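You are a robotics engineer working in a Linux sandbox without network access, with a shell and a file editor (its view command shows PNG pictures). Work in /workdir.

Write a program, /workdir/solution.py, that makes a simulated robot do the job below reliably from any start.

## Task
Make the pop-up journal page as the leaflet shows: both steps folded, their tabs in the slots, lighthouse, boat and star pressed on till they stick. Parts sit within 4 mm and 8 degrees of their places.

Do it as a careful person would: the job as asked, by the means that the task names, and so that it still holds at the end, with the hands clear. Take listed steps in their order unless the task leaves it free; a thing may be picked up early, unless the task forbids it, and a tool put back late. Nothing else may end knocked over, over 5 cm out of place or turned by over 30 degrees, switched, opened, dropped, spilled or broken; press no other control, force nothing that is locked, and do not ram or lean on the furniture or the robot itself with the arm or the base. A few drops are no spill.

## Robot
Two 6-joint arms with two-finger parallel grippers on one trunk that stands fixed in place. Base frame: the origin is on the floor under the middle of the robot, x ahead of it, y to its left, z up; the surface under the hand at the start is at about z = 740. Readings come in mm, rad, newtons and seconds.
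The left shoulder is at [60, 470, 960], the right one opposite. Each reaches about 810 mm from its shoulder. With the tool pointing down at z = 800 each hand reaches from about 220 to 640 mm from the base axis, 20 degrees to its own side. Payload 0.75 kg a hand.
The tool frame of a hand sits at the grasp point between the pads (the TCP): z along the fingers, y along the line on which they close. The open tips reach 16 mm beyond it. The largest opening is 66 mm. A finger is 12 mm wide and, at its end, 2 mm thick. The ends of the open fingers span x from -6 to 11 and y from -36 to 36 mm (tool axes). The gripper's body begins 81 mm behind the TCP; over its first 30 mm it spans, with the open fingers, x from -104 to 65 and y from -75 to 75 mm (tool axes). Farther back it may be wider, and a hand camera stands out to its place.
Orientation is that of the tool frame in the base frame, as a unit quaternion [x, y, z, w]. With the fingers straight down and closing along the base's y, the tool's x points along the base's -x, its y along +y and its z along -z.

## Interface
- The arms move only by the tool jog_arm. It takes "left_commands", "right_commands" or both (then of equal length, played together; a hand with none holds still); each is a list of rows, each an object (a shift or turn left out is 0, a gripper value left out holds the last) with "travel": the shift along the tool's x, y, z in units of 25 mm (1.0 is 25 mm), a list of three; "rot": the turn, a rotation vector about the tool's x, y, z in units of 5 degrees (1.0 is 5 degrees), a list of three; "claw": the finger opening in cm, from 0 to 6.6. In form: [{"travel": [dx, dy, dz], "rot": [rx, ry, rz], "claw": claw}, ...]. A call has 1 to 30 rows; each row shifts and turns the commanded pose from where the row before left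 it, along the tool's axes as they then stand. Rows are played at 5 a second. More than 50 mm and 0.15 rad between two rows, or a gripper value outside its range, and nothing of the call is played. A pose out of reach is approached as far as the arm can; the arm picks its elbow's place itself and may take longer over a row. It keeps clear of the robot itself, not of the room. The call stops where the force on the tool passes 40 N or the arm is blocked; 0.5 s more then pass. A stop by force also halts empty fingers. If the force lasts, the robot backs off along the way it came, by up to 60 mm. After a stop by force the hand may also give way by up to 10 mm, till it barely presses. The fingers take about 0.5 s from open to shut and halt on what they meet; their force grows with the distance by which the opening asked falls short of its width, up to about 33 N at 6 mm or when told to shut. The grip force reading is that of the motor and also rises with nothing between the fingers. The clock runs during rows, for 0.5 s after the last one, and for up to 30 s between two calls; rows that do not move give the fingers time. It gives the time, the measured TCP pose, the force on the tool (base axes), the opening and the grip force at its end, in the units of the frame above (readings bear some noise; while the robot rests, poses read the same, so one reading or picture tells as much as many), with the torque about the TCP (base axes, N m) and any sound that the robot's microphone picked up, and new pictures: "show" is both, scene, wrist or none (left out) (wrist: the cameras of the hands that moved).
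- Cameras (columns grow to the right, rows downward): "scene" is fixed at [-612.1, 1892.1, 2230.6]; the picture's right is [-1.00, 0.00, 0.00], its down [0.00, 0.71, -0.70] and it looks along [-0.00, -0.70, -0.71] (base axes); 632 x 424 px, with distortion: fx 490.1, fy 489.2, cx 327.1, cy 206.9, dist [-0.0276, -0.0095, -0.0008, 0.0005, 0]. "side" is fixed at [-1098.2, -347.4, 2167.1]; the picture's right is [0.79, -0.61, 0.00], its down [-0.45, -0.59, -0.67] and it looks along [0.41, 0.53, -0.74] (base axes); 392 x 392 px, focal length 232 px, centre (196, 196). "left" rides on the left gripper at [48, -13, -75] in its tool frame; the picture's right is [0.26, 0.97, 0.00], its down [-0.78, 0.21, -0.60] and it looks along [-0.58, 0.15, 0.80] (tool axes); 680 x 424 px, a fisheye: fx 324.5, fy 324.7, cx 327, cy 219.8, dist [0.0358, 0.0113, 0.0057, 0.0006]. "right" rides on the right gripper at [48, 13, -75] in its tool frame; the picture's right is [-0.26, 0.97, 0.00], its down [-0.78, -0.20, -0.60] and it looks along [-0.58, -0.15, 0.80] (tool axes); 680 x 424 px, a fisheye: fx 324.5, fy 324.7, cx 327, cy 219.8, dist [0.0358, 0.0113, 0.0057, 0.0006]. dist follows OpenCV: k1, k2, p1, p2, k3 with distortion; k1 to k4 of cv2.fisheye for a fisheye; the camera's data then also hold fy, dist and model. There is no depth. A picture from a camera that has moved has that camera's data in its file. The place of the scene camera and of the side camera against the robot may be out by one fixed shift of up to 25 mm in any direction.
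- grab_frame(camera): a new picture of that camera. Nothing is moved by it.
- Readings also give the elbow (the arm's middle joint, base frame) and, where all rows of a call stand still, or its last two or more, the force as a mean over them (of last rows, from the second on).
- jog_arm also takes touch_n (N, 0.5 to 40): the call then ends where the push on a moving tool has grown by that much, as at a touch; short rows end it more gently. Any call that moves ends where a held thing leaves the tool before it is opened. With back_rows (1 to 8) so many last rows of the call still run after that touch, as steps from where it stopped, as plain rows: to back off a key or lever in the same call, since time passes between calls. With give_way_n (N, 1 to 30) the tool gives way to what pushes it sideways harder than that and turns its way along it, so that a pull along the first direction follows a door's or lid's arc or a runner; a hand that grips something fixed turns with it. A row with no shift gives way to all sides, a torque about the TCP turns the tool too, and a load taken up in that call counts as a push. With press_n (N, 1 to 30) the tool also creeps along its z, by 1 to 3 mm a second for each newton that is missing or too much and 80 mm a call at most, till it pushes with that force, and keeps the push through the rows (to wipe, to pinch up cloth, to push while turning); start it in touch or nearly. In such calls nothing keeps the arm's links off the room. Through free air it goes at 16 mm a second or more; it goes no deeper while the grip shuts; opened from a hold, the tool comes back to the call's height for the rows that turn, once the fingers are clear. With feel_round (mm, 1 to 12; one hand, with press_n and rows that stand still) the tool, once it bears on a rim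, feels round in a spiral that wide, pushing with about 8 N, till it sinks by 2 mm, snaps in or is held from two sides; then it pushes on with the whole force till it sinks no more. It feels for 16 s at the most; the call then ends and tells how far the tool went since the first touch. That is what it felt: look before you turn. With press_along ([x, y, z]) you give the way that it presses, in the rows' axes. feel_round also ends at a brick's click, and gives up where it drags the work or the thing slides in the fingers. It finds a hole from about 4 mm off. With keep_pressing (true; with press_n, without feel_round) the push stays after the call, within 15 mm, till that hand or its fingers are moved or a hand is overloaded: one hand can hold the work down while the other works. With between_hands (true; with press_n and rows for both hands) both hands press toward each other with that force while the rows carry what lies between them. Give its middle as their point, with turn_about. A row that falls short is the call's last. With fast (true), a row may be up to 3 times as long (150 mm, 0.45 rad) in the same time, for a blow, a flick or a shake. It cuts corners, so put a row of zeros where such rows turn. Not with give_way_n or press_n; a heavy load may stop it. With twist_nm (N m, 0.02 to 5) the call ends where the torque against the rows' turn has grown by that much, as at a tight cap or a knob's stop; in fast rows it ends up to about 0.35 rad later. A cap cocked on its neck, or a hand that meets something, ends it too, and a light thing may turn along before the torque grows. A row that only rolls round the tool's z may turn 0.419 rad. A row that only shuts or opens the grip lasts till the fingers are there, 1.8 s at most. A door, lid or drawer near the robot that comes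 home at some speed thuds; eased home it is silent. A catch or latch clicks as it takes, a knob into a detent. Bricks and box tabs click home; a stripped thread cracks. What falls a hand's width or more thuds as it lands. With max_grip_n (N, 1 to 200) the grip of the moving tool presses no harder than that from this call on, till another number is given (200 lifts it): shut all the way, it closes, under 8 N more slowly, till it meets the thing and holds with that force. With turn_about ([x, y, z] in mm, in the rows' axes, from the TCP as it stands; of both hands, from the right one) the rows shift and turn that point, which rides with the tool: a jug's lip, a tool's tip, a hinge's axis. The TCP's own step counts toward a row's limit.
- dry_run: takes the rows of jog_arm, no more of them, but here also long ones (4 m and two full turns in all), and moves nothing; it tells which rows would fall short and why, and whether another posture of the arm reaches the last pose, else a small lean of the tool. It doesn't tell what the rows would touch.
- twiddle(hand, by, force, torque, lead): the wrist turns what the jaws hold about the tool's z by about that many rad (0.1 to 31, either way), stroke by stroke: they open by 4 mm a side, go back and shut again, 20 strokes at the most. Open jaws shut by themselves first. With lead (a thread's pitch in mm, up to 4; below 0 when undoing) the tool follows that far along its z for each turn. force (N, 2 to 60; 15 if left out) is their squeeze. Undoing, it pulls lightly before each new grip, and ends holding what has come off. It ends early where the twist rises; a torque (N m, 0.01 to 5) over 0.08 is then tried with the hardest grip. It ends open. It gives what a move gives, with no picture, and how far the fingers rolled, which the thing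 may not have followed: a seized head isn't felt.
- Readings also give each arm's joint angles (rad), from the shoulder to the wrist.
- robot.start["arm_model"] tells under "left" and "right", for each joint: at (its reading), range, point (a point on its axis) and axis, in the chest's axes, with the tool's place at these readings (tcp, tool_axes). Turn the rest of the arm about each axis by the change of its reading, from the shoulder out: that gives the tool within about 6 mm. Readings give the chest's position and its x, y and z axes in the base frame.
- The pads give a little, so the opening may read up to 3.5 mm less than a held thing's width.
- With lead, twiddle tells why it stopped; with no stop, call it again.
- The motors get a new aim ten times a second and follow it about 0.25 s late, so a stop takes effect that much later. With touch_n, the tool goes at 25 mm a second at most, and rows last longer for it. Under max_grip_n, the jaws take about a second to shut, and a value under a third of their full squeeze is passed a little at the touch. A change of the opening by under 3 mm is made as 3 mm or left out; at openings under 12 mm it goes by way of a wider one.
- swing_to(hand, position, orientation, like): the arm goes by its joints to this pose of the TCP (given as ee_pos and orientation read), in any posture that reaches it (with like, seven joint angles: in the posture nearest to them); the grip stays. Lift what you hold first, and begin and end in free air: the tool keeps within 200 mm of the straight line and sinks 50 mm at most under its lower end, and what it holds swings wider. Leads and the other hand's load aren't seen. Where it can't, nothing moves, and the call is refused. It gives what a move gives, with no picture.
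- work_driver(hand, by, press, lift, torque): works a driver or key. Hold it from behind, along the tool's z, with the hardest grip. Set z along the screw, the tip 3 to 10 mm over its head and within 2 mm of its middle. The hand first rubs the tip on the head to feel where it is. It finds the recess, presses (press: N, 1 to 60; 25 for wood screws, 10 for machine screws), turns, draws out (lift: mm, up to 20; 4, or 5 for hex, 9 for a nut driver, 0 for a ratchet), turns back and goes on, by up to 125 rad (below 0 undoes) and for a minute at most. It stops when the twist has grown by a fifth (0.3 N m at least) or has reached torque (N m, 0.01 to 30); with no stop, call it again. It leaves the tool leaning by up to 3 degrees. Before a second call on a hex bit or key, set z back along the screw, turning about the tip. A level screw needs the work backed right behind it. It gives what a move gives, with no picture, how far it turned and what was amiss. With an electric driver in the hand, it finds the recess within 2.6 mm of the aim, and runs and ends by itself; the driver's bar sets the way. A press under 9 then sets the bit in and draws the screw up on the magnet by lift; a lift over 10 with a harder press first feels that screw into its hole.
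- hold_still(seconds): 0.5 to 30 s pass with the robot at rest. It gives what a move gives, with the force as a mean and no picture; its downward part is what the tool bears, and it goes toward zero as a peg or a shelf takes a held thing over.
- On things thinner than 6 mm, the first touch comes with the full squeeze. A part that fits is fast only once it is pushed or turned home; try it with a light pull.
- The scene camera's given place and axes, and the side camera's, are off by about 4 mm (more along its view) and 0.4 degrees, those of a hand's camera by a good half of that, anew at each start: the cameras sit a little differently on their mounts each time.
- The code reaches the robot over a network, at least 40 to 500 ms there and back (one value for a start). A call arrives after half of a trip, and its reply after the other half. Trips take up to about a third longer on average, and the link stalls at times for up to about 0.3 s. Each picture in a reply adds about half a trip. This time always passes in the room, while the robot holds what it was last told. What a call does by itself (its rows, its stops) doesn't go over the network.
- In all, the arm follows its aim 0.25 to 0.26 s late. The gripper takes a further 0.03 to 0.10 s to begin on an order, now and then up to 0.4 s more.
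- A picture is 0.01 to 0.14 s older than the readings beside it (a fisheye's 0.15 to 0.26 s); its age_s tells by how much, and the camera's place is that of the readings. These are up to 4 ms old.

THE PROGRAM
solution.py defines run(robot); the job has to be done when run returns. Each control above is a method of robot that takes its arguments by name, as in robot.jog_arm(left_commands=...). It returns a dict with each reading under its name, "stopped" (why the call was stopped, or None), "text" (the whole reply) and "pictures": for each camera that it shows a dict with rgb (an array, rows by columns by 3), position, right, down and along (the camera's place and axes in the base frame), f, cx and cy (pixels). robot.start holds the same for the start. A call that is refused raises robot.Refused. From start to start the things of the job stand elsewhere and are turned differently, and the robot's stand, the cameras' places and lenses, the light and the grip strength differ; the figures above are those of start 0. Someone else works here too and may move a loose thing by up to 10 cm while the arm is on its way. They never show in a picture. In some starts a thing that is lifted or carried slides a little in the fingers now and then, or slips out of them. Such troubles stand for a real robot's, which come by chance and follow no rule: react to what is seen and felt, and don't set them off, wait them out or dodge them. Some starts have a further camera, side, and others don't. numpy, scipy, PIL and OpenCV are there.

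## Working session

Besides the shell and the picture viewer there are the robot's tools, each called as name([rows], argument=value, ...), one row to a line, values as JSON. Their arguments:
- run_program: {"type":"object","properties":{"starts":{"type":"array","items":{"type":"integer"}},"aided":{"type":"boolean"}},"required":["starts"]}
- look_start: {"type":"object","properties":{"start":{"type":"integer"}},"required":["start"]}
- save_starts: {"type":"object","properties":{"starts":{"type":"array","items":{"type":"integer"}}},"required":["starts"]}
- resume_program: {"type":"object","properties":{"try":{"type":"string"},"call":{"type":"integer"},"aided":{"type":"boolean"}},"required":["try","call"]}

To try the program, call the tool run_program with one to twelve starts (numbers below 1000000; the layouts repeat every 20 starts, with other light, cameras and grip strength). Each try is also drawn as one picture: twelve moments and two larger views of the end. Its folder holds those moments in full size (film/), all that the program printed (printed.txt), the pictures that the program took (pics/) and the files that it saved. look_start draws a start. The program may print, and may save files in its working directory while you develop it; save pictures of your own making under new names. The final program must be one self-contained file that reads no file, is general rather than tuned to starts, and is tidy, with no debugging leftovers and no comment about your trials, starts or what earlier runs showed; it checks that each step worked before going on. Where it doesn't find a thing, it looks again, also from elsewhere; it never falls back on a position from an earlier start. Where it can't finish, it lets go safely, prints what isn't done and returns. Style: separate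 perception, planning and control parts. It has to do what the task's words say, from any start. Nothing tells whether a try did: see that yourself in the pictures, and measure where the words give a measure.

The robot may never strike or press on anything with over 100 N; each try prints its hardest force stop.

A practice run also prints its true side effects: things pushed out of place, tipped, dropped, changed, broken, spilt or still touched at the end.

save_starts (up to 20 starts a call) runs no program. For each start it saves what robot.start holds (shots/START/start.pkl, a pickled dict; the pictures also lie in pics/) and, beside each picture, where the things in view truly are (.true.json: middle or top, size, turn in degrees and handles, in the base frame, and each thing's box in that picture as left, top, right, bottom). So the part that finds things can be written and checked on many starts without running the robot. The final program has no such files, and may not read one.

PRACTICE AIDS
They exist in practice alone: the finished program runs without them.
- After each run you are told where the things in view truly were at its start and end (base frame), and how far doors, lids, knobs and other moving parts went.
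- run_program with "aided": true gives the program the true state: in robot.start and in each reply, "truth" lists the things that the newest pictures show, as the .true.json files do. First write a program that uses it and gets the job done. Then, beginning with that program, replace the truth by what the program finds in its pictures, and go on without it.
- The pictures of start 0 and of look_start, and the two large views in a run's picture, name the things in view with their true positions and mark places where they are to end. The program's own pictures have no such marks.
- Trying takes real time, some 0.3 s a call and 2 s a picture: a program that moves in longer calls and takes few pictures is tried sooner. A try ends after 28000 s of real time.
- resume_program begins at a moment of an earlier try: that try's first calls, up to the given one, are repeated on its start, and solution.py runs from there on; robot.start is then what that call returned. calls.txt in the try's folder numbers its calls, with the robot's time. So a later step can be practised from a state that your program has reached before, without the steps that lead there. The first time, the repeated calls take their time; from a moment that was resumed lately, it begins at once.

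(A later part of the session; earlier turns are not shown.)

```bash
cd /workdir && ls && ls src dev runs | head -120 && wc -l src/*.py dev/*.py
```

```text
__pycache__
dev
pics
runs
shots
solution.py
src
start0
dev:
a1.py
a2.py
a3.pkl
a3.py
a4.py
a5.py
c1.py
coll.py
dbg.py
e1.py
e10.py
e11.py
e12.py
e13.py
e14.py
e15.py
e16.py
e17.py
e18.py
e2.py
e3.py
e4.py
e5.py
e6.py
e7.py
e8.py
e9.py
f1.py
f2.py
f3.py
fit0.py
geo.py
kin.py
kin0.py
lg.py
lib.py
lib0.py
m1.py
m2.pkl
m2.py
mk.sh
mont.py
n.sh
plot.py
t1.py
t10.py
t2.py
t3.py
t4.py
t5.py
t6.py
t7.py
t8.py
t9.py

runs:
002_start2
003_start2
004_start0
004_start6
005_start6
006_start0
007_start0
008_start0
009_start0
010_start0
011_start0
012_start0
013_start0
014_start0
015_start0
016_start0
017_start0
018_start0
019_start0
020_start0
021_start0
022_start0
023_start0

src:
a_base.py
b_vision.py
c_model.py
d_control.py
  152 src/a_base.py
  211 src/b_vision.py
  174 src/c_model.py
  230 src/d_control.py
   16 dev/a1.py
   14 dev/a2.py
   16 dev/a3.py
   28 dev/a4.py
   29 dev/a5.py
   18 dev/c1.py
   28 dev/coll.py
   98 dev/dbg.py
   18 dev/e1.py
   15 dev/e10.py
   19 dev/e11.py
   24 dev/e12.py
   22 dev/e13.py
   16 dev/e14.py
   17 dev/e15.py
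   16 dev/e16.py
   19 dev/e17.py
   14 dev/e18.py
   21 dev/e2.py
   25 dev/e3.py
   26 dev/e4.py
   23 dev/e5.py
   16 dev/e6.py
   14 dev/e7.py
   16 dev/e8.py
   21 dev/e9.py
    9 dev/f1.py
   54 dev/f2.py
   48 dev/f3.py
   53 dev/fit0.py
   29 dev/geo.py
   26 dev/kin.py
   15 dev/kin0.py
    5 dev/lg.py
   15 dev/lib.py
   54 dev/lib0.py
    6 dev/m1.py
   29 dev/m2.py
   16 dev/mont.py
   18 dev/plot.py
   10 dev/t1.py
   19 dev/t10.py
   12 dev/t2.py
   19 dev/t3.py
   13 dev/t4.py
   12 dev/t5.py
   12 dev/t6.py
    7 dev/t7.py
   14 dev/t8.py
   13 dev/t9.py
 1864 total
```

```bash
cd /workdir && cat src/a_base.py src/b_vision.py
```

```text
"""Makes the pop-up journal page: folds both steps, then sticks on lighthouse, boat and star.

Lengths are in mm.  Work is planned in the kit frame: its origin is the middle of the page's
top face, x runs from the page toward the flat strips, y to the left and z up.
"""
import math
import re
from dataclasses import dataclass
from itertools import zip_longest

import cv2
import numpy as np
from scipy.ndimage import gaussian_filter1d, map_coordinates
from scipy.spatial.transform import Rotation

# ======================================================================================
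# Geometry
# ======================================================================================

X, Y, Z = np.eye(3)


class Trouble(Exception):
    """A step did not work out."""


def vec(*values):
    return np.array(values, float)


def unit(v):
    return v / np.linalg.norm(v, axis=-1, keepdims=True)


def turn(rotvec):
    """Rotation matrix of a rotation vector (rad)."""
    angle = math.sqrt(rotvec[0] ** 2 + rotvec[1] ** 2 + rotvec[2] ** 2)
    if angle < 1e-12:
        return np.eye(3)
    x, y, z = rotvec / angle
    k = np.array([[0, -z, y], [z, 0, -x], [-y, x, 0]])
    return np.eye(3) + math.sin(angle) * k + (1 - math.cos(angle)) * k @ k


def about(axis, degrees):
    return turn(axis * math.radians(degrees))


def rotvec_of(matrix):
    return Rotation.from_matrix(matrix).as_rotvec()


def squared_up(matrix):
    u, _, vt = np.linalg.svd(matrix)
    return u @ vt


class Pose:
    """A rigid placement: origin p and axes R."""

    def __init__(self, p=(0, 0, 0), R=np.eye(3)):
        self.p, self.R = np.array(p, float), R

    def __matmul__(self, other):
        return Pose(self.p + self.R @ other.p, self.R @ other.R)

    def inverse(self):
        return Pose(-self.R.T @ self.p, self.R.T)

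    def apply(self, points):
        return np.asarray(points, float) @ self.R.T + self.p

    def shifted(self, shift):
        return Pose(self.p + shift, self.R)

    def nudged(self, change):
        """Shifted by change[:3] and turned about its own origin by change[3:]."""
        return Pose(self.p + change[:3], turn(change[3:6]) @ self.R)

    def minus(self, other):
        """The nudge that takes other to this pose."""
        return np.concatenate([self.p - other.p, rotvec_of(self.R @ other.R.T)])


def solve(residuals, x, steps, rounds=5):
    """Gauss-Newton with numeric slopes.  Returns the solution and its information matrix."""
    x = np.array(x, float)
    for _ in range(rounds):
        r = residuals(x)
        slopes = np.array([(residuals(x + s * e) - r) / s for s, e in zip(steps, np.eye(len(x)))]).T
        information = slopes.T @ slopes
        change = np.linalg.solve(information, slopes.T @ r)
        x -= change
        if change @ information @ change < 1e-2:
            break
    return x, information


def softened(r, scale):
    """Residuals whose squares grow only slowly beyond scale, so that strays count little."""
    return np.sign(r) * scale * np.sqrt(np.log1p((r / scale) ** 2))


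# ======================================================================================
# The kit and the hand
# ======================================================================================

CARD = 1.6                      # thickness of the strips
MAT_Z = -2.5
HINGE_X, HINGE_Z = 70.0, -0.9   # the crease between the page and a strip
PAGE_HALF = (70.0, 115.0)
MAT_X, MAT_Y = (-82.0, 238.0), (-330.0, 330.0)
SLOT_HALF = (1.85, 14.0)
TAB_HALF, TAB_LENGTH, SHOULDER_GAP = 12.5, 3.0, 2.0
STAR_PLACE = (-30.0, 62.0)
STAR_HALF = 20.5                # half the side of each of the star's two squares


@dataclass(frozen=True)
class Step:
    name: str
    y: float
    half_width: float
    height: float
    depth: float
    hand: str

    @property
    def side(self):
        """Sign of y at the strip's outer edge."""
        return 1.0 if self.hand == "left" else -1.0

    @property
    def slot_x(self):
        return HINGE_X - self.depth

    @property
    def face_length(self):
        return self.height - SHOULDER_GAP

    @property
    def flat_end(self):
        return HINGE_X + self.height + self.depth + self.face_length


TALL = Step("tall step", 58.0, 34.0, 52.0, 38.0, "left")
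LOW = Step("low step", -52.0, 36.0, 38.0, 52.0, "right")
STEPS = (TALL, LOW)

TIP = Pose((3.7, 0.0, 15.4))    # middle of the shut fingertips, in the tool frame
TIP_HALF = 4.9
FULL_OPENING = 66.0


# ======================================================================================
# Perception
# ======================================================================================

OTHER, MAT, PAPER, WOOD, DARK = range(5)


class Picture:
    """A hand camera's picture, with its fisheye lens and each pixel's material."""

    def __init__(self, data):
        self.rgb = np.asarray(data["rgb"]).astype(np.float32)
        self.focal = vec(data["f"], data.get("fy", data["f"]))
        self.centre = vec(data["cx"], data["cy"])
        self.dist = np.asarray(data["dist"], float)
        self.read_pose = Pose(data["position"],
                              squared_up(np.column_stack([data["right"], data["down"], data["along"]])))
        self.grey = self.rgb.mean(axis=2)
        self.material = self._materials()
        self.pose = None        # the camera in the kit frame, once known

    def _materials(self):
        """Sorts pixels by colour, judged against the green mat so that the light doesn't matter."""
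        log = np.log(cv2.GaussianBlur(self.rgb, (0, 0), 1.0) + 4)
        green = log[..., 1] - 0.5 * (log[..., 0] + log[..., 2])
        cool = log[..., 2] - log[..., 0]
        level = log[..., 2]
        seed = (green > 0.09) & (cool > -0.05) & (log[..., 1] > math.log(55))
        material = np.full(green.shape, OTHER, np.uint8)
        if seed.sum() < 500:
            self.green = self.cool = self.level = np.zeros_like(green)
            return material
        mat_green = np.median(green[seed])
        self.green, self.cool = green - mat_green, cool - np.median(cool[seed])
        self.level = level - np.median(level[seed])
        material[(self.green < -0.09) & (self.cool > -0.3) & (self.level > 0.2)] = PAPER
        material[(self.cool < -0.3) & (self.level > -0.4)] = WOOD
        material[(self.green < -0.08) & (self.level < -0.4)] = DARK
        material[(self.green > -0.07) & (self.cool > -0.2) & (self.level > -0.7)] = MAT
        return material

    def _bend(self, angle):
        a2, k = angle * angle, self.dist
        return 1 + a2 * (k[0] + a2 * (k[1] + a2 * (k[2] + a2 * k[3])))

    def project(self, points, pose=None):
        pose = pose or self.pose
        local = (np.asarray(points, float) - pose.p) @ pose.R
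        radius = np.hypot(local[..., 0], local[..., 1]) + 1e-9
        angle = np.arctan2(radius, local[..., 2])
        return local[..., :2] * (angle * self._bend(angle) / radius)[..., None] * self.focal + self.centre

    def inside(self, pixels, margin=3):
        rows, columns = self.grey.shape
        u, v = pixels[..., 0], pixels[..., 1]
        return (u >= margin) & (u < columns - 1 - margin) & (v >= margin) & (v < rows - 1 - margin)

    def sample(self, image, pixels):
        return map_coordinates(image, [pixels[..., 1], pixels[..., 0]], order=1, mode="nearest")

    def material_at(self, pixels):
        rows, columns = self.grey.shape
        u = np.clip(np.rint(pixels[..., 0]).astype(int), 0, columns - 1)
        v = np.clip(np.rint(pixels[..., 1]).astype(int), 0, rows - 1)
        return np.where(self.inside(pixels, 1), self.material[v, u], OTHER)


class Edges:
    """Points along model edges.  Seen from the camera, an edge's bright side is on its left."""

    def __init__(self):
        self.points, self.along, self.kinds = [], [], []

    def add(self, corners, kind, spacing=4.0):
        corners = np.asarray(corners, float)
        for a, b in zip(corners[:-1], corners[1:]):
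            count = max(1, int(np.linalg.norm(b - a) / spacing))
            for i in range(count):
                self.points.append(a + (b - a) * (i + 0.5) / count)
                self.along.append(unit(b - a))
                self.kinds.append(kind)
        return self

    def add_flat(self, corners, z, kind, spacing=4.0):
        return self.add([(x, y, z) for x, y in corners], kind, spacing)


def kit_edges(flat_steps):
    """The edges of the mat, the page, its slots and the strips that still lie flat."""
    edges = Edges()
    px, py = PAGE_HALF
    edges.add_flat([(px, -py), (px, py), (-px, py), (-px, -py), (px, -py)], 0.0, "paper")
    (x0, x1), (y0, y1) = MAT_X, MAT_Y
    edges.add_flat([(x0, y0), (x0, y1), (x1, y1), (x1, y0), (x0, y0)], MAT_Z, "mat", 10.0)
    for step in STEPS:
        y, w, x, end = step.y, step.half_width, step.slot_x, step.flat_end
        sx, sy = SLOT_HALF
        edges.add_flat([(x - sx, y - sy + 1), (x - sx, y + sy - 1)], 0.0, "slot", 2.0)
        edges.add_flat([(x + sx, y + sy - 1), (x + sx, y - sy + 1)], 0.0, "slot", 2.0)
        edges.add_flat([(x - 1, y + sy), (x + 1, y + sy)], 0.0, "slot", 1.0)
        edges.add_flat([(x + 1, y - sy), (x - 1, y - sy)], 0.0, "slot", 1.0)
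        if step in flat_steps:
            edges.add_flat([(px, y - w), (end, y - w), (end, y - TAB_HALF)], -0.15, "paper")
            edges.add_flat([(end, y + TAB_HALF), (end, y + w), (px, y + w)], -0.15, "paper")
    return edges


def match_edges(picture, pose, edges, reach):
    """Finds each edge point in the picture within reach px of where pose puts it.

    Returns which were found, their pixels and the edges' normals there.
    """
    points, kinds = np.array(edges.points), np.array(edges.kinds)[:, None]
    pixels = picture.project(points, pose)
    tangent = unit(picture.project(points + 0.1 * np.array(edges.along), pose) - pixels + 1e-9)
    normal = np.column_stack([tangent[:, 1], -tangent[:, 0]])
    offsets = np.arange(-reach - 6, reach + 6.01, 0.5)
    line = pixels[:, None] + offsets[None, :, None] * normal[:, None]
    slope = gaussian_filter1d(picture.sample(picture.grey, line), 1.5, axis=1, order=1)
    material = picture.material_at(line)

    def beside(px, *wanted):
        return np.isin(np.roll(material, -int(2 * px), axis=1), wanted)

    fitting = (kinds == "paper") & beside(2.5, PAPER) & (beside(-3, MAT) | beside(-5, MAT))
    fitting |= (kinds == "mat") & beside(3, WOOD) & beside(-3, MAT)
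    fitting |= (kinds == "slot") & beside(5, PAPER) & (reach < 5)
    fitting |= (kinds == "finger") & beside(3, PAPER, MAT, WOOD) & beside(-3, DARK)
    fitting &= (np.abs(offsets) <= reach) & picture.inside(line) & (slope > 2)
    fitting &= (slope >= np.roll(slope, 1, axis=1)) & (slope >= np.roll(slope, -1, axis=1))
    score = np.where(fitting, slope * np.exp(-0.5 * (offsets / reach) ** 2), 0)
    rows, best = np.arange(len(points)), score.argmax(axis=1)
    found = (score[rows, best] > 0) & ((points - pose.p) @ pose.R[:, 2] > 5)
    before, peak, after = slope[rows, best - 1], slope[rows, best], slope[rows, best + 1]
    fraction = np.clip(0.5 * (before - after) / np.minimum(before - 2 * peak + after, -1e-6), -0.5, 0.5)
    return found, pixels + (offsets[best] + 0.5 * fraction)[:, None] * normal, normal


@dataclass
class Fit:
    pose: Pose
    information: np.ndarray     # of a nudge of the pose, from the picture alone
    support: int                # edge points that lie on the model


POSE_STEPS = vec(0.01, 0.01, 0.01, 1e-4, 1e-4, 1e-4)


def fit_camera(picture, guess, edges, reaches, spread):
    """Moves the camera from guess (good to about spread) till the model's edges lie on the picture's."""
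    points, change = np.array(edges.points), np.zeros(6)
    for reach in reaches:
        found, pixels, normal = match_edges(picture, guess.nudged(change), edges, reach)
        scale = max(0.4, reach / 6)

        def misses(c):
            return ((picture.project(points[found], guess.nudged(c)) - pixels[found]) * normal[found]).sum(axis=1)

        change, information = solve(
            lambda c: np.concatenate([softened(misses(c), scale) / (1.5 * scale), c / spread]), change, POSE_STEPS)
    return Fit(guess.nudged(change), information - np.diag(spread ** -2.0), int((np.abs(misses(change)) < 0.7).sum()))


def finger_edges(opening):
    """The fingers' outlines near their tips, in the tool frame."""
    edges = Edges()
    for sign in (1, -1):
        mirror = vec(1, sign, 1)
        front, back = (TIP.p + (d * TIP_HALF, opening / 2, 0) for d in (1, -1))
        outer = front + (0, 2.34, 0)
        outer_way, back_way = vec(0.204, 0.42, -1), vec(-0.356, 0.098, -1)
        for line in ([outer + 20 * outer_way, outer + 2 * outer_way], [back + 3 * back_way, back + 40 * back_way],
                     [front - (2, 0, 0), back + (2, 0, 0)]):
            edges.add((np.array(line) * mirror)[::-sign], "finger", 1.5)
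    return edges


def find_kit(picture, table_z):
    """The kit's rough pose in the base frame, from anywhere in a picture, trusting the camera's reading."""
    cell, half = 5.0, 450.0
    axis = np.arange(-half, half, cell)
    origin = picture.read_pose.p[:2] + (100, 0)
    gx, gy = np.meshgrid(axis, axis, indexing="ij")
    ground = np.stack([gx + origin[0], gy + origin[1], np.full_like(gx, table_z)], axis=-1)
    seen = picture.material_at(picture.project(ground, picture.read_pose))
    seen[(ground - picture.read_pose.p) @ picture.read_pose.R[:, 2] < 20] = OTHER
    pad = 70
    layers = [np.pad((seen == m).astype(np.float32), pad) for m in (MAT, PAPER, WOOD)]
    tx, ty = np.meshgrid(*[np.arange(-pad, pad + 1) * cell] * 2, indexing="ij")
    best = (-np.inf, None)
    for yaw in range(-45, 46, 3):
        x, y, _ = np.tensordot(about(Z, -yaw), np.stack([tx, ty, 0 * tx]), 1)
        board = (x > MAT_X[0]) & (x < MAT_X[1]) & (y > MAT_Y[0]) & (y < MAT_Y[1])
        paper = (np.abs(x) < PAGE_HALF[0]) & (np.abs(y) < PAGE_HALF[1])
        for step in STEPS:
            paper |= (x > 0) & (x < step.flat_end) & (np.abs(y - step.y) < step.half_width)
        weights = (1.5 * board - 3.5 * paper, 3.0 * paper - 1.0 * board, -1.0 * board)
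        score = sum(cv2.matchTemplate(layer, w.astype(np.float32), cv2.TM_CCORR) for layer, w in zip(layers, weights))
        i, j = np.unravel_index(score.argmax(), score.shape)
        if score[i, j] > best[0]:
            best = (score[i, j], Pose(ground[i, j], about(Z, yaw)))
    return best[1]


def locate(picture, flat_steps, table_z):
    """Places a picture against the kit without any earlier knowledge of where the kit is."""
    kit = find_kit(picture, table_z)
    return fit_camera(picture, kit.inverse() @ picture.read_pose, kit_edges(flat_steps),
                      (40, 28, 18, 10, 6, 4, 2.5), vec(20, 20, 15, 0.08, 0.08, 0.08))
```

```bash
cd /workdir && cat src/c_model.py src/d_control.py
```

```text
# ======================================================================================
# The arm's model, learnt from the pictures
# ======================================================================================

JOINTS = [0, 1, 3, 4, 5, 6]     # of the seven readings; the third is no joint


class Kinematics:
    """The arm as its readings have it, in the base frame."""

    def __init__(self, start, hand):
        model, chest = start["arm_model"][hand], Pose(start["chest position"], np.array(start["chest axes"]).T)
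        self.rest = np.array(model["at"])[JOINTS]
        self.limits = np.array(model["range"])[JOINTS]
        self.points = chest.apply(np.array(model["point"])[JOINTS])
        self.axes = unit(np.array(model["axis"])[JOINTS]) @ chest.R.T
        self.tool = chest @ Pose(model["tcp"], squared_up(np.array(model["tool_axes"]).T))

    def chain(self, q):
        """The tool's pose, and a point on and the direction of each joint's axis."""
        p, R = np.zeros(3), np.eye(3)
        points, axes = np.empty((6, 3)), np.empty((6, 3))
        for k in range(6):
            points[k], axes[k] = R @ self.points[k] + p, R @ self.axes[k]
            R = R @ turn((q[k] - self.rest[k]) * self.axes[k])
            p = points[k] - R @ self.points[k]
        return Pose(p, R) @ self.tool, points, axes

    def pose(self, q):
        return self.chain(q)[0]

    def jacobian(self, q):
        tool, points, axes = self.chain(q)
        return tool, np.vstack([np.cross(axes, tool.p - points).T, axes.T])

    def joints(self, pose, near):
        """The joint angles for a pose, or None where it is out of reach."""
        q, weights = near.copy(), vec(1, 1, 1, 200, 200, 200)
        for _ in range(60):
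            tool, jacobian = self.jacobian(q)
            error, jacobian = pose.minus(tool) * weights, jacobian * weights[:, None]
            if np.abs(error).max() < 0.01:
                return q
            change = np.linalg.solve(jacobian.T @ jacobian + 2 * np.eye(6), jacobian.T @ error)
            q += change * min(1.0, 0.3 / np.abs(change).max())
        return None

    def joints_read(self, q, pose):
        """Blends the rounded joint readings with the finer reading of the tool's pose."""
        weights = 1 / vec(0.1, 0.1, 0.1, 1e-3, 1e-3, 1e-3)
        tool, jacobian = self.jacobian(q)
        jacobian = jacobian * weights[:, None]
        return q + np.linalg.solve(jacobian.T @ jacobian + np.eye(6) / 8e-4 ** 2,
                                   jacobian.T @ (pose.minus(tool) * weights))

    def weight_torques(self, q):
        """Roughly what the links' weight puts on each joint (N m)."""
        tool, points, axes = self.chain(q)
        places = np.array([(points[1] + points[2]) / 2, (points[2] + points[3]) / 2, (points[3] + points[4]) / 2,
                           points[5], tool.apply((-10, 0, -125))])
        masses = vec(0.9, 0.35, 0.41, 0.2, 0.6)
        levers = np.array([masses[k:] @ (places[k:] - points[j]) for j, k in enumerate((0, 0, 1, 2, 3, 4))])
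        return -9.81e-3 * (levers[:, 1] * axes[:, 0] - levers[:, 0] * axes[:, 1])


@dataclass
class Sighting:
    """Where a picture put the camera while the joints read q."""
    q: np.ndarray
    weight: np.ndarray          # torques of the links' weight
    ways: np.ndarray            # the way each joint had last moved
    camera: Pose
    root: np.ndarray            # square root of the information


class Calibration:
    """Maps joint readings to the hand's true pose in the kit frame.

    It learns the kit's place, each joint's offset, gain, sag and play, and the camera's seat.
    """
    KIT, OFFSET, GAIN, SAG, PLAY, SEAT = (slice(6 * k, 6 * k + 6) for k in range(6))
    SPREAD = np.concatenate([
        vec(60, 60, 20, 0.005, 0.005, 0.15), vec(0.03, 0.025, 0.03, 0.06, 0.04, 0.06), np.full(6, 0.005),
        1e-3 * vec(0.1, 0.7, 1.5, 5, 5, 5), 1e-3 * vec(0.3, 0.3, 0.4, 1.5, 0.8, 1.2),
        vec(2.5, 1.5, 3.5, 0.004, 0.004, 0.004)])
    SCATTER = vec(0.2, 0.2, 0.2, 1.2e-3, 1.2e-3, 1.2e-3)    # of a sighting about the model

    def __init__(self, kinematics, kit, seat):
        self.kinematics, self.base, self.seat = kinematics, kit.inverse(), seat
        self.values = np.zeros(len(self.SPREAD))
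        self.covariance = np.diag(self.SPREAD ** 2)
        self.sightings, self.seat_fits = [], []

    def _base(self, values):
        return Pose(values[0:3], turn(values[3:6])) @ self.base

    def _joint_errors(self, values, q, weight, ways):
        return (values[self.OFFSET] + values[self.GAIN] * (q - self.kinematics.rest)
                + values[self.SAG] * weight + values[self.PLAY] * ways)

    def _tool(self, values, q, weight, ways):
        return self._base(values) @ self.kinematics.pose(q + self._joint_errors(values, q, weight, ways))

    def _camera(self, values, q, weight, ways):
        return self._tool(values, q, weight, ways) @ self.seat.nudged(values[self.SEAT])

    def kit(self):
        """The kit's pose in the base frame."""
        return self._base(self.values).inverse()

    def tip(self, q, ways=0):
        return self._tool(self.values, q, self.kinematics.weight_torques(q), ways) @ TIP

    def camera(self, q, ways=0):
        return self._camera(self.values, q, self.kinematics.weight_torques(q), ways)

    def camera_on_tip(self):
        return TIP.inverse() @ self.seat.nudged(self.values[self.SEAT])

    def camera_spread(self, q):
        """How far off camera(q) may be, as a nudge."""
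        weight = self.kinematics.weight_torques(q)
        camera = self._camera(self.values, q, weight, 0)
        slopes = np.array([self._camera(self.values + step, q, weight, 0).minus(camera)
                           for step in np.diag(self.SPREAD * 1e-3)]).T / (self.SPREAD * 1e-3)
        return np.sqrt(np.diag(slopes @ self.covariance @ slopes.T) + self.SCATTER ** 2)

    def joints(self, tip, near):
        """The joint readings at which the fingertips truly have this pose, or None."""
        errors = self._joint_errors(self.values, near, self.kinematics.weight_torques(near), 0)
        true = self.kinematics.joints(self.kit() @ tip @ TIP.inverse(), near + errors)
        if true is None:
            return None
        q = true - errors
        return true - self._joint_errors(self.values, q, self.kinematics.weight_torques(q), 0)

    @classmethod
    def _root(cls, information):
        covariance = np.linalg.inv(information + np.diag(vec(1e-4, 1e-4, 1e-4, 1, 1, 1))) + np.diag(cls.SCATTER ** 2)
        return np.linalg.cholesky(np.linalg.inv(covariance)).T

    def add_seat(self, fit):
        """Takes in where the fingers' outlines put the camera on the hand."""
        self.seat_fits.append((fit.pose, self._root(fit.information)))

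    def add(self, q, ways, fit):
        self.sightings.append(Sighting(q, self.kinematics.weight_torques(q), ways, fit.pose, self._root(fit.information)))
        self.refit()

    def refit(self):
        def residuals(values):
            parts = [values / self.SPREAD]
            for s in self.sightings:
                miss = s.root @ self._camera(values, s.q, s.weight, s.ways).minus(s.camera)
                parts.append(miss if len(self.sightings) < 5 else softened(miss, 2.5))
            parts += [root @ self.seat.nudged(values[self.SEAT]).minus(pose) for pose, root in self.seat_fits]
            return np.concatenate(parts)

        self.values, information = solve(residuals, self.values, self.SPREAD * 1e-3, rounds=3)
        self.covariance = np.linalg.inv(information)


class Servos:
    """How far each joint's command must lead it (rad) for its weight, its friction and a push."""
    STIFFNESS = vec(43, 265, 227, 78, 37, 10.4)             # N m per rad
    SAG = 1e-3 * vec(0, -2.55, -4.8, 0, 0, 0)               # per N m of weight
    FRICTION = 1e-3 * vec(4.4, 4.0, 8.7, 3.4, 2.7, 6.2)
    LOAD_FRICTION = 1e-3 * vec(0, 1.1, 0, 0, 0, 0)          # per N m of weight

    @classmethod
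    def lead(cls, weight, ways, torques):
        return cls.SAG * weight + ways * (cls.FRICTION + cls.LOAD_FRICTION * np.abs(weight)) + torques / cls.STIFFNESS


# ======================================================================================
# Control
# ======================================================================================

ROW_SHIFT, ROW_TURN, CALL_ROWS = 25.0, math.radians(5), 30     # units and size of a jog_arm call
LEAST_ELBOW = 0.42              # rad; straighter than this the arm is at the end of its reach
LEAST_WRIST = 0.12
MOST_BIAS = vec(4, 4, 4, 0.02, 0.02, 0.02)      # learnt from one move
TABLE_Z = 750.0                 # about the page's height in the base frame


class Arm:
    """One arm, moved by the true pose of its fingertips in the kit frame."""
    losses = 0

    def __init__(self, robot, hand):
        self.robot, self.hand = robot, hand
        self.kinematics = Kinematics(robot.start, hand)
        self.calibration = None
        self.ways = np.zeros(6)
        self.read(robot.start)
        self.command = self.read_pose       # what the robot has been told, in its own terms
        self.goal = self.q                  # the joint readings that are wanted
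        self.bias = np.zeros(6)             # what the commands lack beyond the servos' model
        self.push = np.zeros(3)             # the force that the fingertips are to exert
        self.seat = self.read_pose.inverse() @ Picture(robot.start["pictures"][hand]).read_pose

    # ---- readings

    def read(self, reply):
        def value(name):
            return np.array(reply[f"{self.hand}_{name}"], float)

        self.read_pose = Pose(value("ee_pos"), Rotation.from_quat(value("orientation")).as_matrix())
        self.q = self.kinematics.joints_read(value("joint angles")[JOINTS], self.read_pose)
        self.force = value("contact_force")
        self.opening = float(value("grip_width"))
        self.reply = reply

    @property
    def tip(self):
        return self.calibration.tip(self.q, self.ways)

    @property
    def aim(self):
        """Where the fingertips are meant to be."""
        return self.calibration.tip(self.goal)

    # ---- paths, as lists of joint readings, one for each row

    def usable(self, q):
        low, high = self.kinematics.limits.T
        return (q is not None and q[2] > LEAST_ELBOW and q[4] > LEAST_WRIST
                and bool(np.all((q > low + 0.05) & (q < high - 0.05))))

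    def posture(self, tip):
        """The joint readings for a pose of the fingertips, with the wrist bent the usual way."""
        seed = self.kinematics.rest.copy()
        seed[[1, 2, 3, 4]] = 0.5, 1.2, 0.0, 1.3
        for roll in (0.0, 2.0, -2.0):
            seed[5] = roll
            q = self.calibration.joints(tip, seed)
            if q is not None:
                if q[4] < 0:
                    q[[3, 4, 5]] = q[3] + math.pi, -q[4], q[5] + math.pi
                q = self.calibration.joints(tip, (q + math.pi) % (2 * math.pi) - math.pi)
                if self.usable(q):
                    return q
        return None

    def line(self, tips, speed, spin=30.0, start=None):
        """A path straight through poses of the fingertips, at mm and degrees a second."""
        q = self.goal if start is None else start
        here, path = self.calibration.tip(q), []
        for tip in tips:
            change = tip.minus(here)
            rows = max(1, math.ceil(5 * max(np.linalg.norm(change[:3]) / speed,
                                            math.degrees(np.linalg.norm(change[3:])) / spin)))
            for k in range(1, rows + 1):
                q = self.calibration.joints(here.nudged(change * k / rows), q)
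                if not self.usable(q):
                    raise Trouble(f"the {self.hand} arm can't reach {tip.p.round()}")
                path.append(q)
            here = tip
        return path

    def sweep(self, q, start=None):
        """A path on which the joints turn evenly to q."""
        start = self.goal if start is None else start
        poses = [self.kinematics.pose(start + (q - start) * k / 10) for k in range(11)]
        steps = np.array([b.minus(a) for a, b in zip(poses, poses[1:])])
        rows = math.ceil(10 * max(np.linalg.norm(steps[:, :3], axis=1).max() / 25,
                                  np.linalg.norm(steps[:, 3:], axis=1).max() / 0.11, 0.1))
        return [start + (q - start) * k / rows for k in range(1, rows + 1)]

    # ---- playing paths

    def _command(self, q, ways, torques):
        return self.kinematics.pose(q + Servos.lead(self.kinematics.weight_torques(q), ways, torques)).nudged(self.bias)

    def commands(self, path, push):
        """What to tell the robot for a path, over which the fingertips' push changes evenly to the one given."""
        commands, reached = [], self.goal.copy()
        for k, q in enumerate(path, 1):
            moving = np.abs(q - reached) > 5e-4
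            self.ways[moving], reached[moving] = np.sign(q - reached)[moving], q[moving]
            tool, points, axes = self.kinematics.chain(q)
            force = self.calibration.kit().R @ (self.push + (push - self.push) * k / len(path))
            torques = 1e-3 * np.cross(axes, tool.apply(TIP.p) - points) @ force
            commands.append(self._command(q, self.ways, torques))
        self.goal, self.push = path[-1], push
        return commands

    def _row(self, command, opening):
        local = self.command.inverse() @ command
        self.command = command
        row = {"travel": (local.p / ROW_SHIFT).tolist(), "rot": (rotvec_of(local.R) / ROW_TURN).tolist()}
        return row if opening is None else {**row, "claw": opening / 10}

    def play(self, commands, openings=(), **options):
        """Plays commanded poses, with the openings that go with the first of them."""
        waiting = list(zip_longest(commands, openings))
        while waiting:
            rows = [self._row(*entry) for entry in waiting[:CALL_ROWS]]
            reply = self.robot.jog_arm(**{f"{self.hand}_commands": rows}, **options)
            self.read(reply)
            reason = reply["stopped"] or next((reply[key] for key in reply if "out of reach" in key), None)
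            played = len(rows)
            if reason:
                self.command = self._command(self.q, 0, 0)
                self.partner.take_up(reply)
                if "left the tool" not in reason:
                    raise Trouble(f"the {self.hand} arm was stopped: {reason}")
                played = int(re.search(r"row (\d+)", reason).group(1)) - 1
                self.losses += 1
            waiting = waiting[played:]

    def take_up(self, reply):
        """A stop of the other arm also halts this one where it is: it takes up its push again."""
        self.read(reply)
        self.command = self._command(self.q, 0, 0)
        if self.push.any():
            self.follow([self.goal], self.push)

    def wait(self, rows=1, **options):
        self.play([self.command] * rows, **options)

    def follow(self, path, push=(0, 0, 0), opening=(), free=False, **options):
        """Plays a path.  In free air the arm learns its bias from where it comes to rest."""
        commands = self.commands(path, vec(*push))
        self.play(commands + commands[-1:], np.atleast_1d(opening).tolist(), **options)
        if free:
            self.bias += 0.5 * np.clip(self.kinematics.pose(self.goal).minus(self.read_pose), -MOST_BIAS, MOST_BIAS)

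    def restart(self):
        """Tells the robot anew where the hand is to be, so that its command is known."""
        pose = self.read_pose.shifted((0, 0, 10))
        self.read(self.robot.swing_to(hand=self.hand, position=pose.p.tolist(),
                                      orientation=Rotation.from_matrix(pose.R).as_quat().tolist()))
        self.command, self.goal, self.push = pose, self.q, np.zeros(3)

    def settle(self, within=1.0, axes=(1, 1, 1), tries=8):
        """Makes up, in free air, for what the last move fell short or overshot by."""
        aim, goal = self.aim, self.goal
        for k in range(tries):
            if np.linalg.norm((self.tip.p - aim.p) * axes) < within * (1 + k / tries):
                return
            self.goal = self.q
            self.follow([goal], free=True)

    def move(self, *tips, speed=80.0, spin=30.0, **options):
        self.follow(self.line(tips, speed, spin), **options)

    def swing(self, tip, **options):
        q = self.posture(tip)
        if q is None:
            raise Trouble(f"the {self.hand} arm can't reach {tip.p.round()}")
        self.follow(self.sweep(q), free=True, **options)

    def grip(self, opening, force=None):
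        options = {} if force is None else {"max_grip_n": force}
        self.play([self.command] * 2, [opening], **options)

    # ---- the hand's camera

    def snap(self):
        """A picture at rest, placed by the calibration."""
        before = self.q
        self.wait(show="wrist")
        if np.abs(self.q - before).max() > 2.5e-3:
            self.wait(2, show="wrist")
        picture = Picture(self.reply["pictures"][self.hand])
        if self.calibration:
            picture.pose = self.calibration.camera(self.q, self.ways)
        return picture

    def look(self, flat_steps, learn=True):
        """A picture placed by the kit's edges in it, which also teaches the calibration."""
        picture = self.snap()
        spread = self.calibration.camera_spread(self.q)
        doubt = 3 * (spread[3:].max() + spread[:3].max() / 150) * picture.focal[0]
        reaches = [r for r in (40, 28, 18, 10, 6) if r < 1.5 * doubt] + [4, 2.5]
        fit = fit_camera(picture, picture.pose, kit_edges(flat_steps), reaches, 4 * spread)
        picture.support = fit.support
        if fit.support >= 25:
            picture.pose = fit.pose
            if learn:
                self.calibration.add(self.q, self.ways.copy(), fit)
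        return picture

    def orient(self, picture, flat_steps):
        """Starts the calibration from a picture taken at the present pose.  Tells whether the kit was in it."""
        fit = locate(picture, flat_steps, TABLE_Z)
        if fit.support < 100:
            return False
        kit = picture.read_pose @ fit.pose.inverse()
        level = Pose((*kit.p[:2], TABLE_Z), about(Z, math.degrees(rotvec_of(kit.R)[2])))
        self.calibration = Calibration(self.kinematics, level, self.seat)
        self.find_fingers(picture)
        self.calibration.add(self.q, self.ways.copy(), fit)
        return True

    def find_fingers(self, picture):
        seat = self.seat.nudged(self.calibration.values[Calibration.SEAT])
        fit = fit_camera(picture, seat, finger_edges(self.opening), (16, 10, 6, 3, 2), Calibration.SPREAD[Calibration.SEAT])
        if fit.support >= 40:
            self.calibration.add_seat(fit)
        return fit
```

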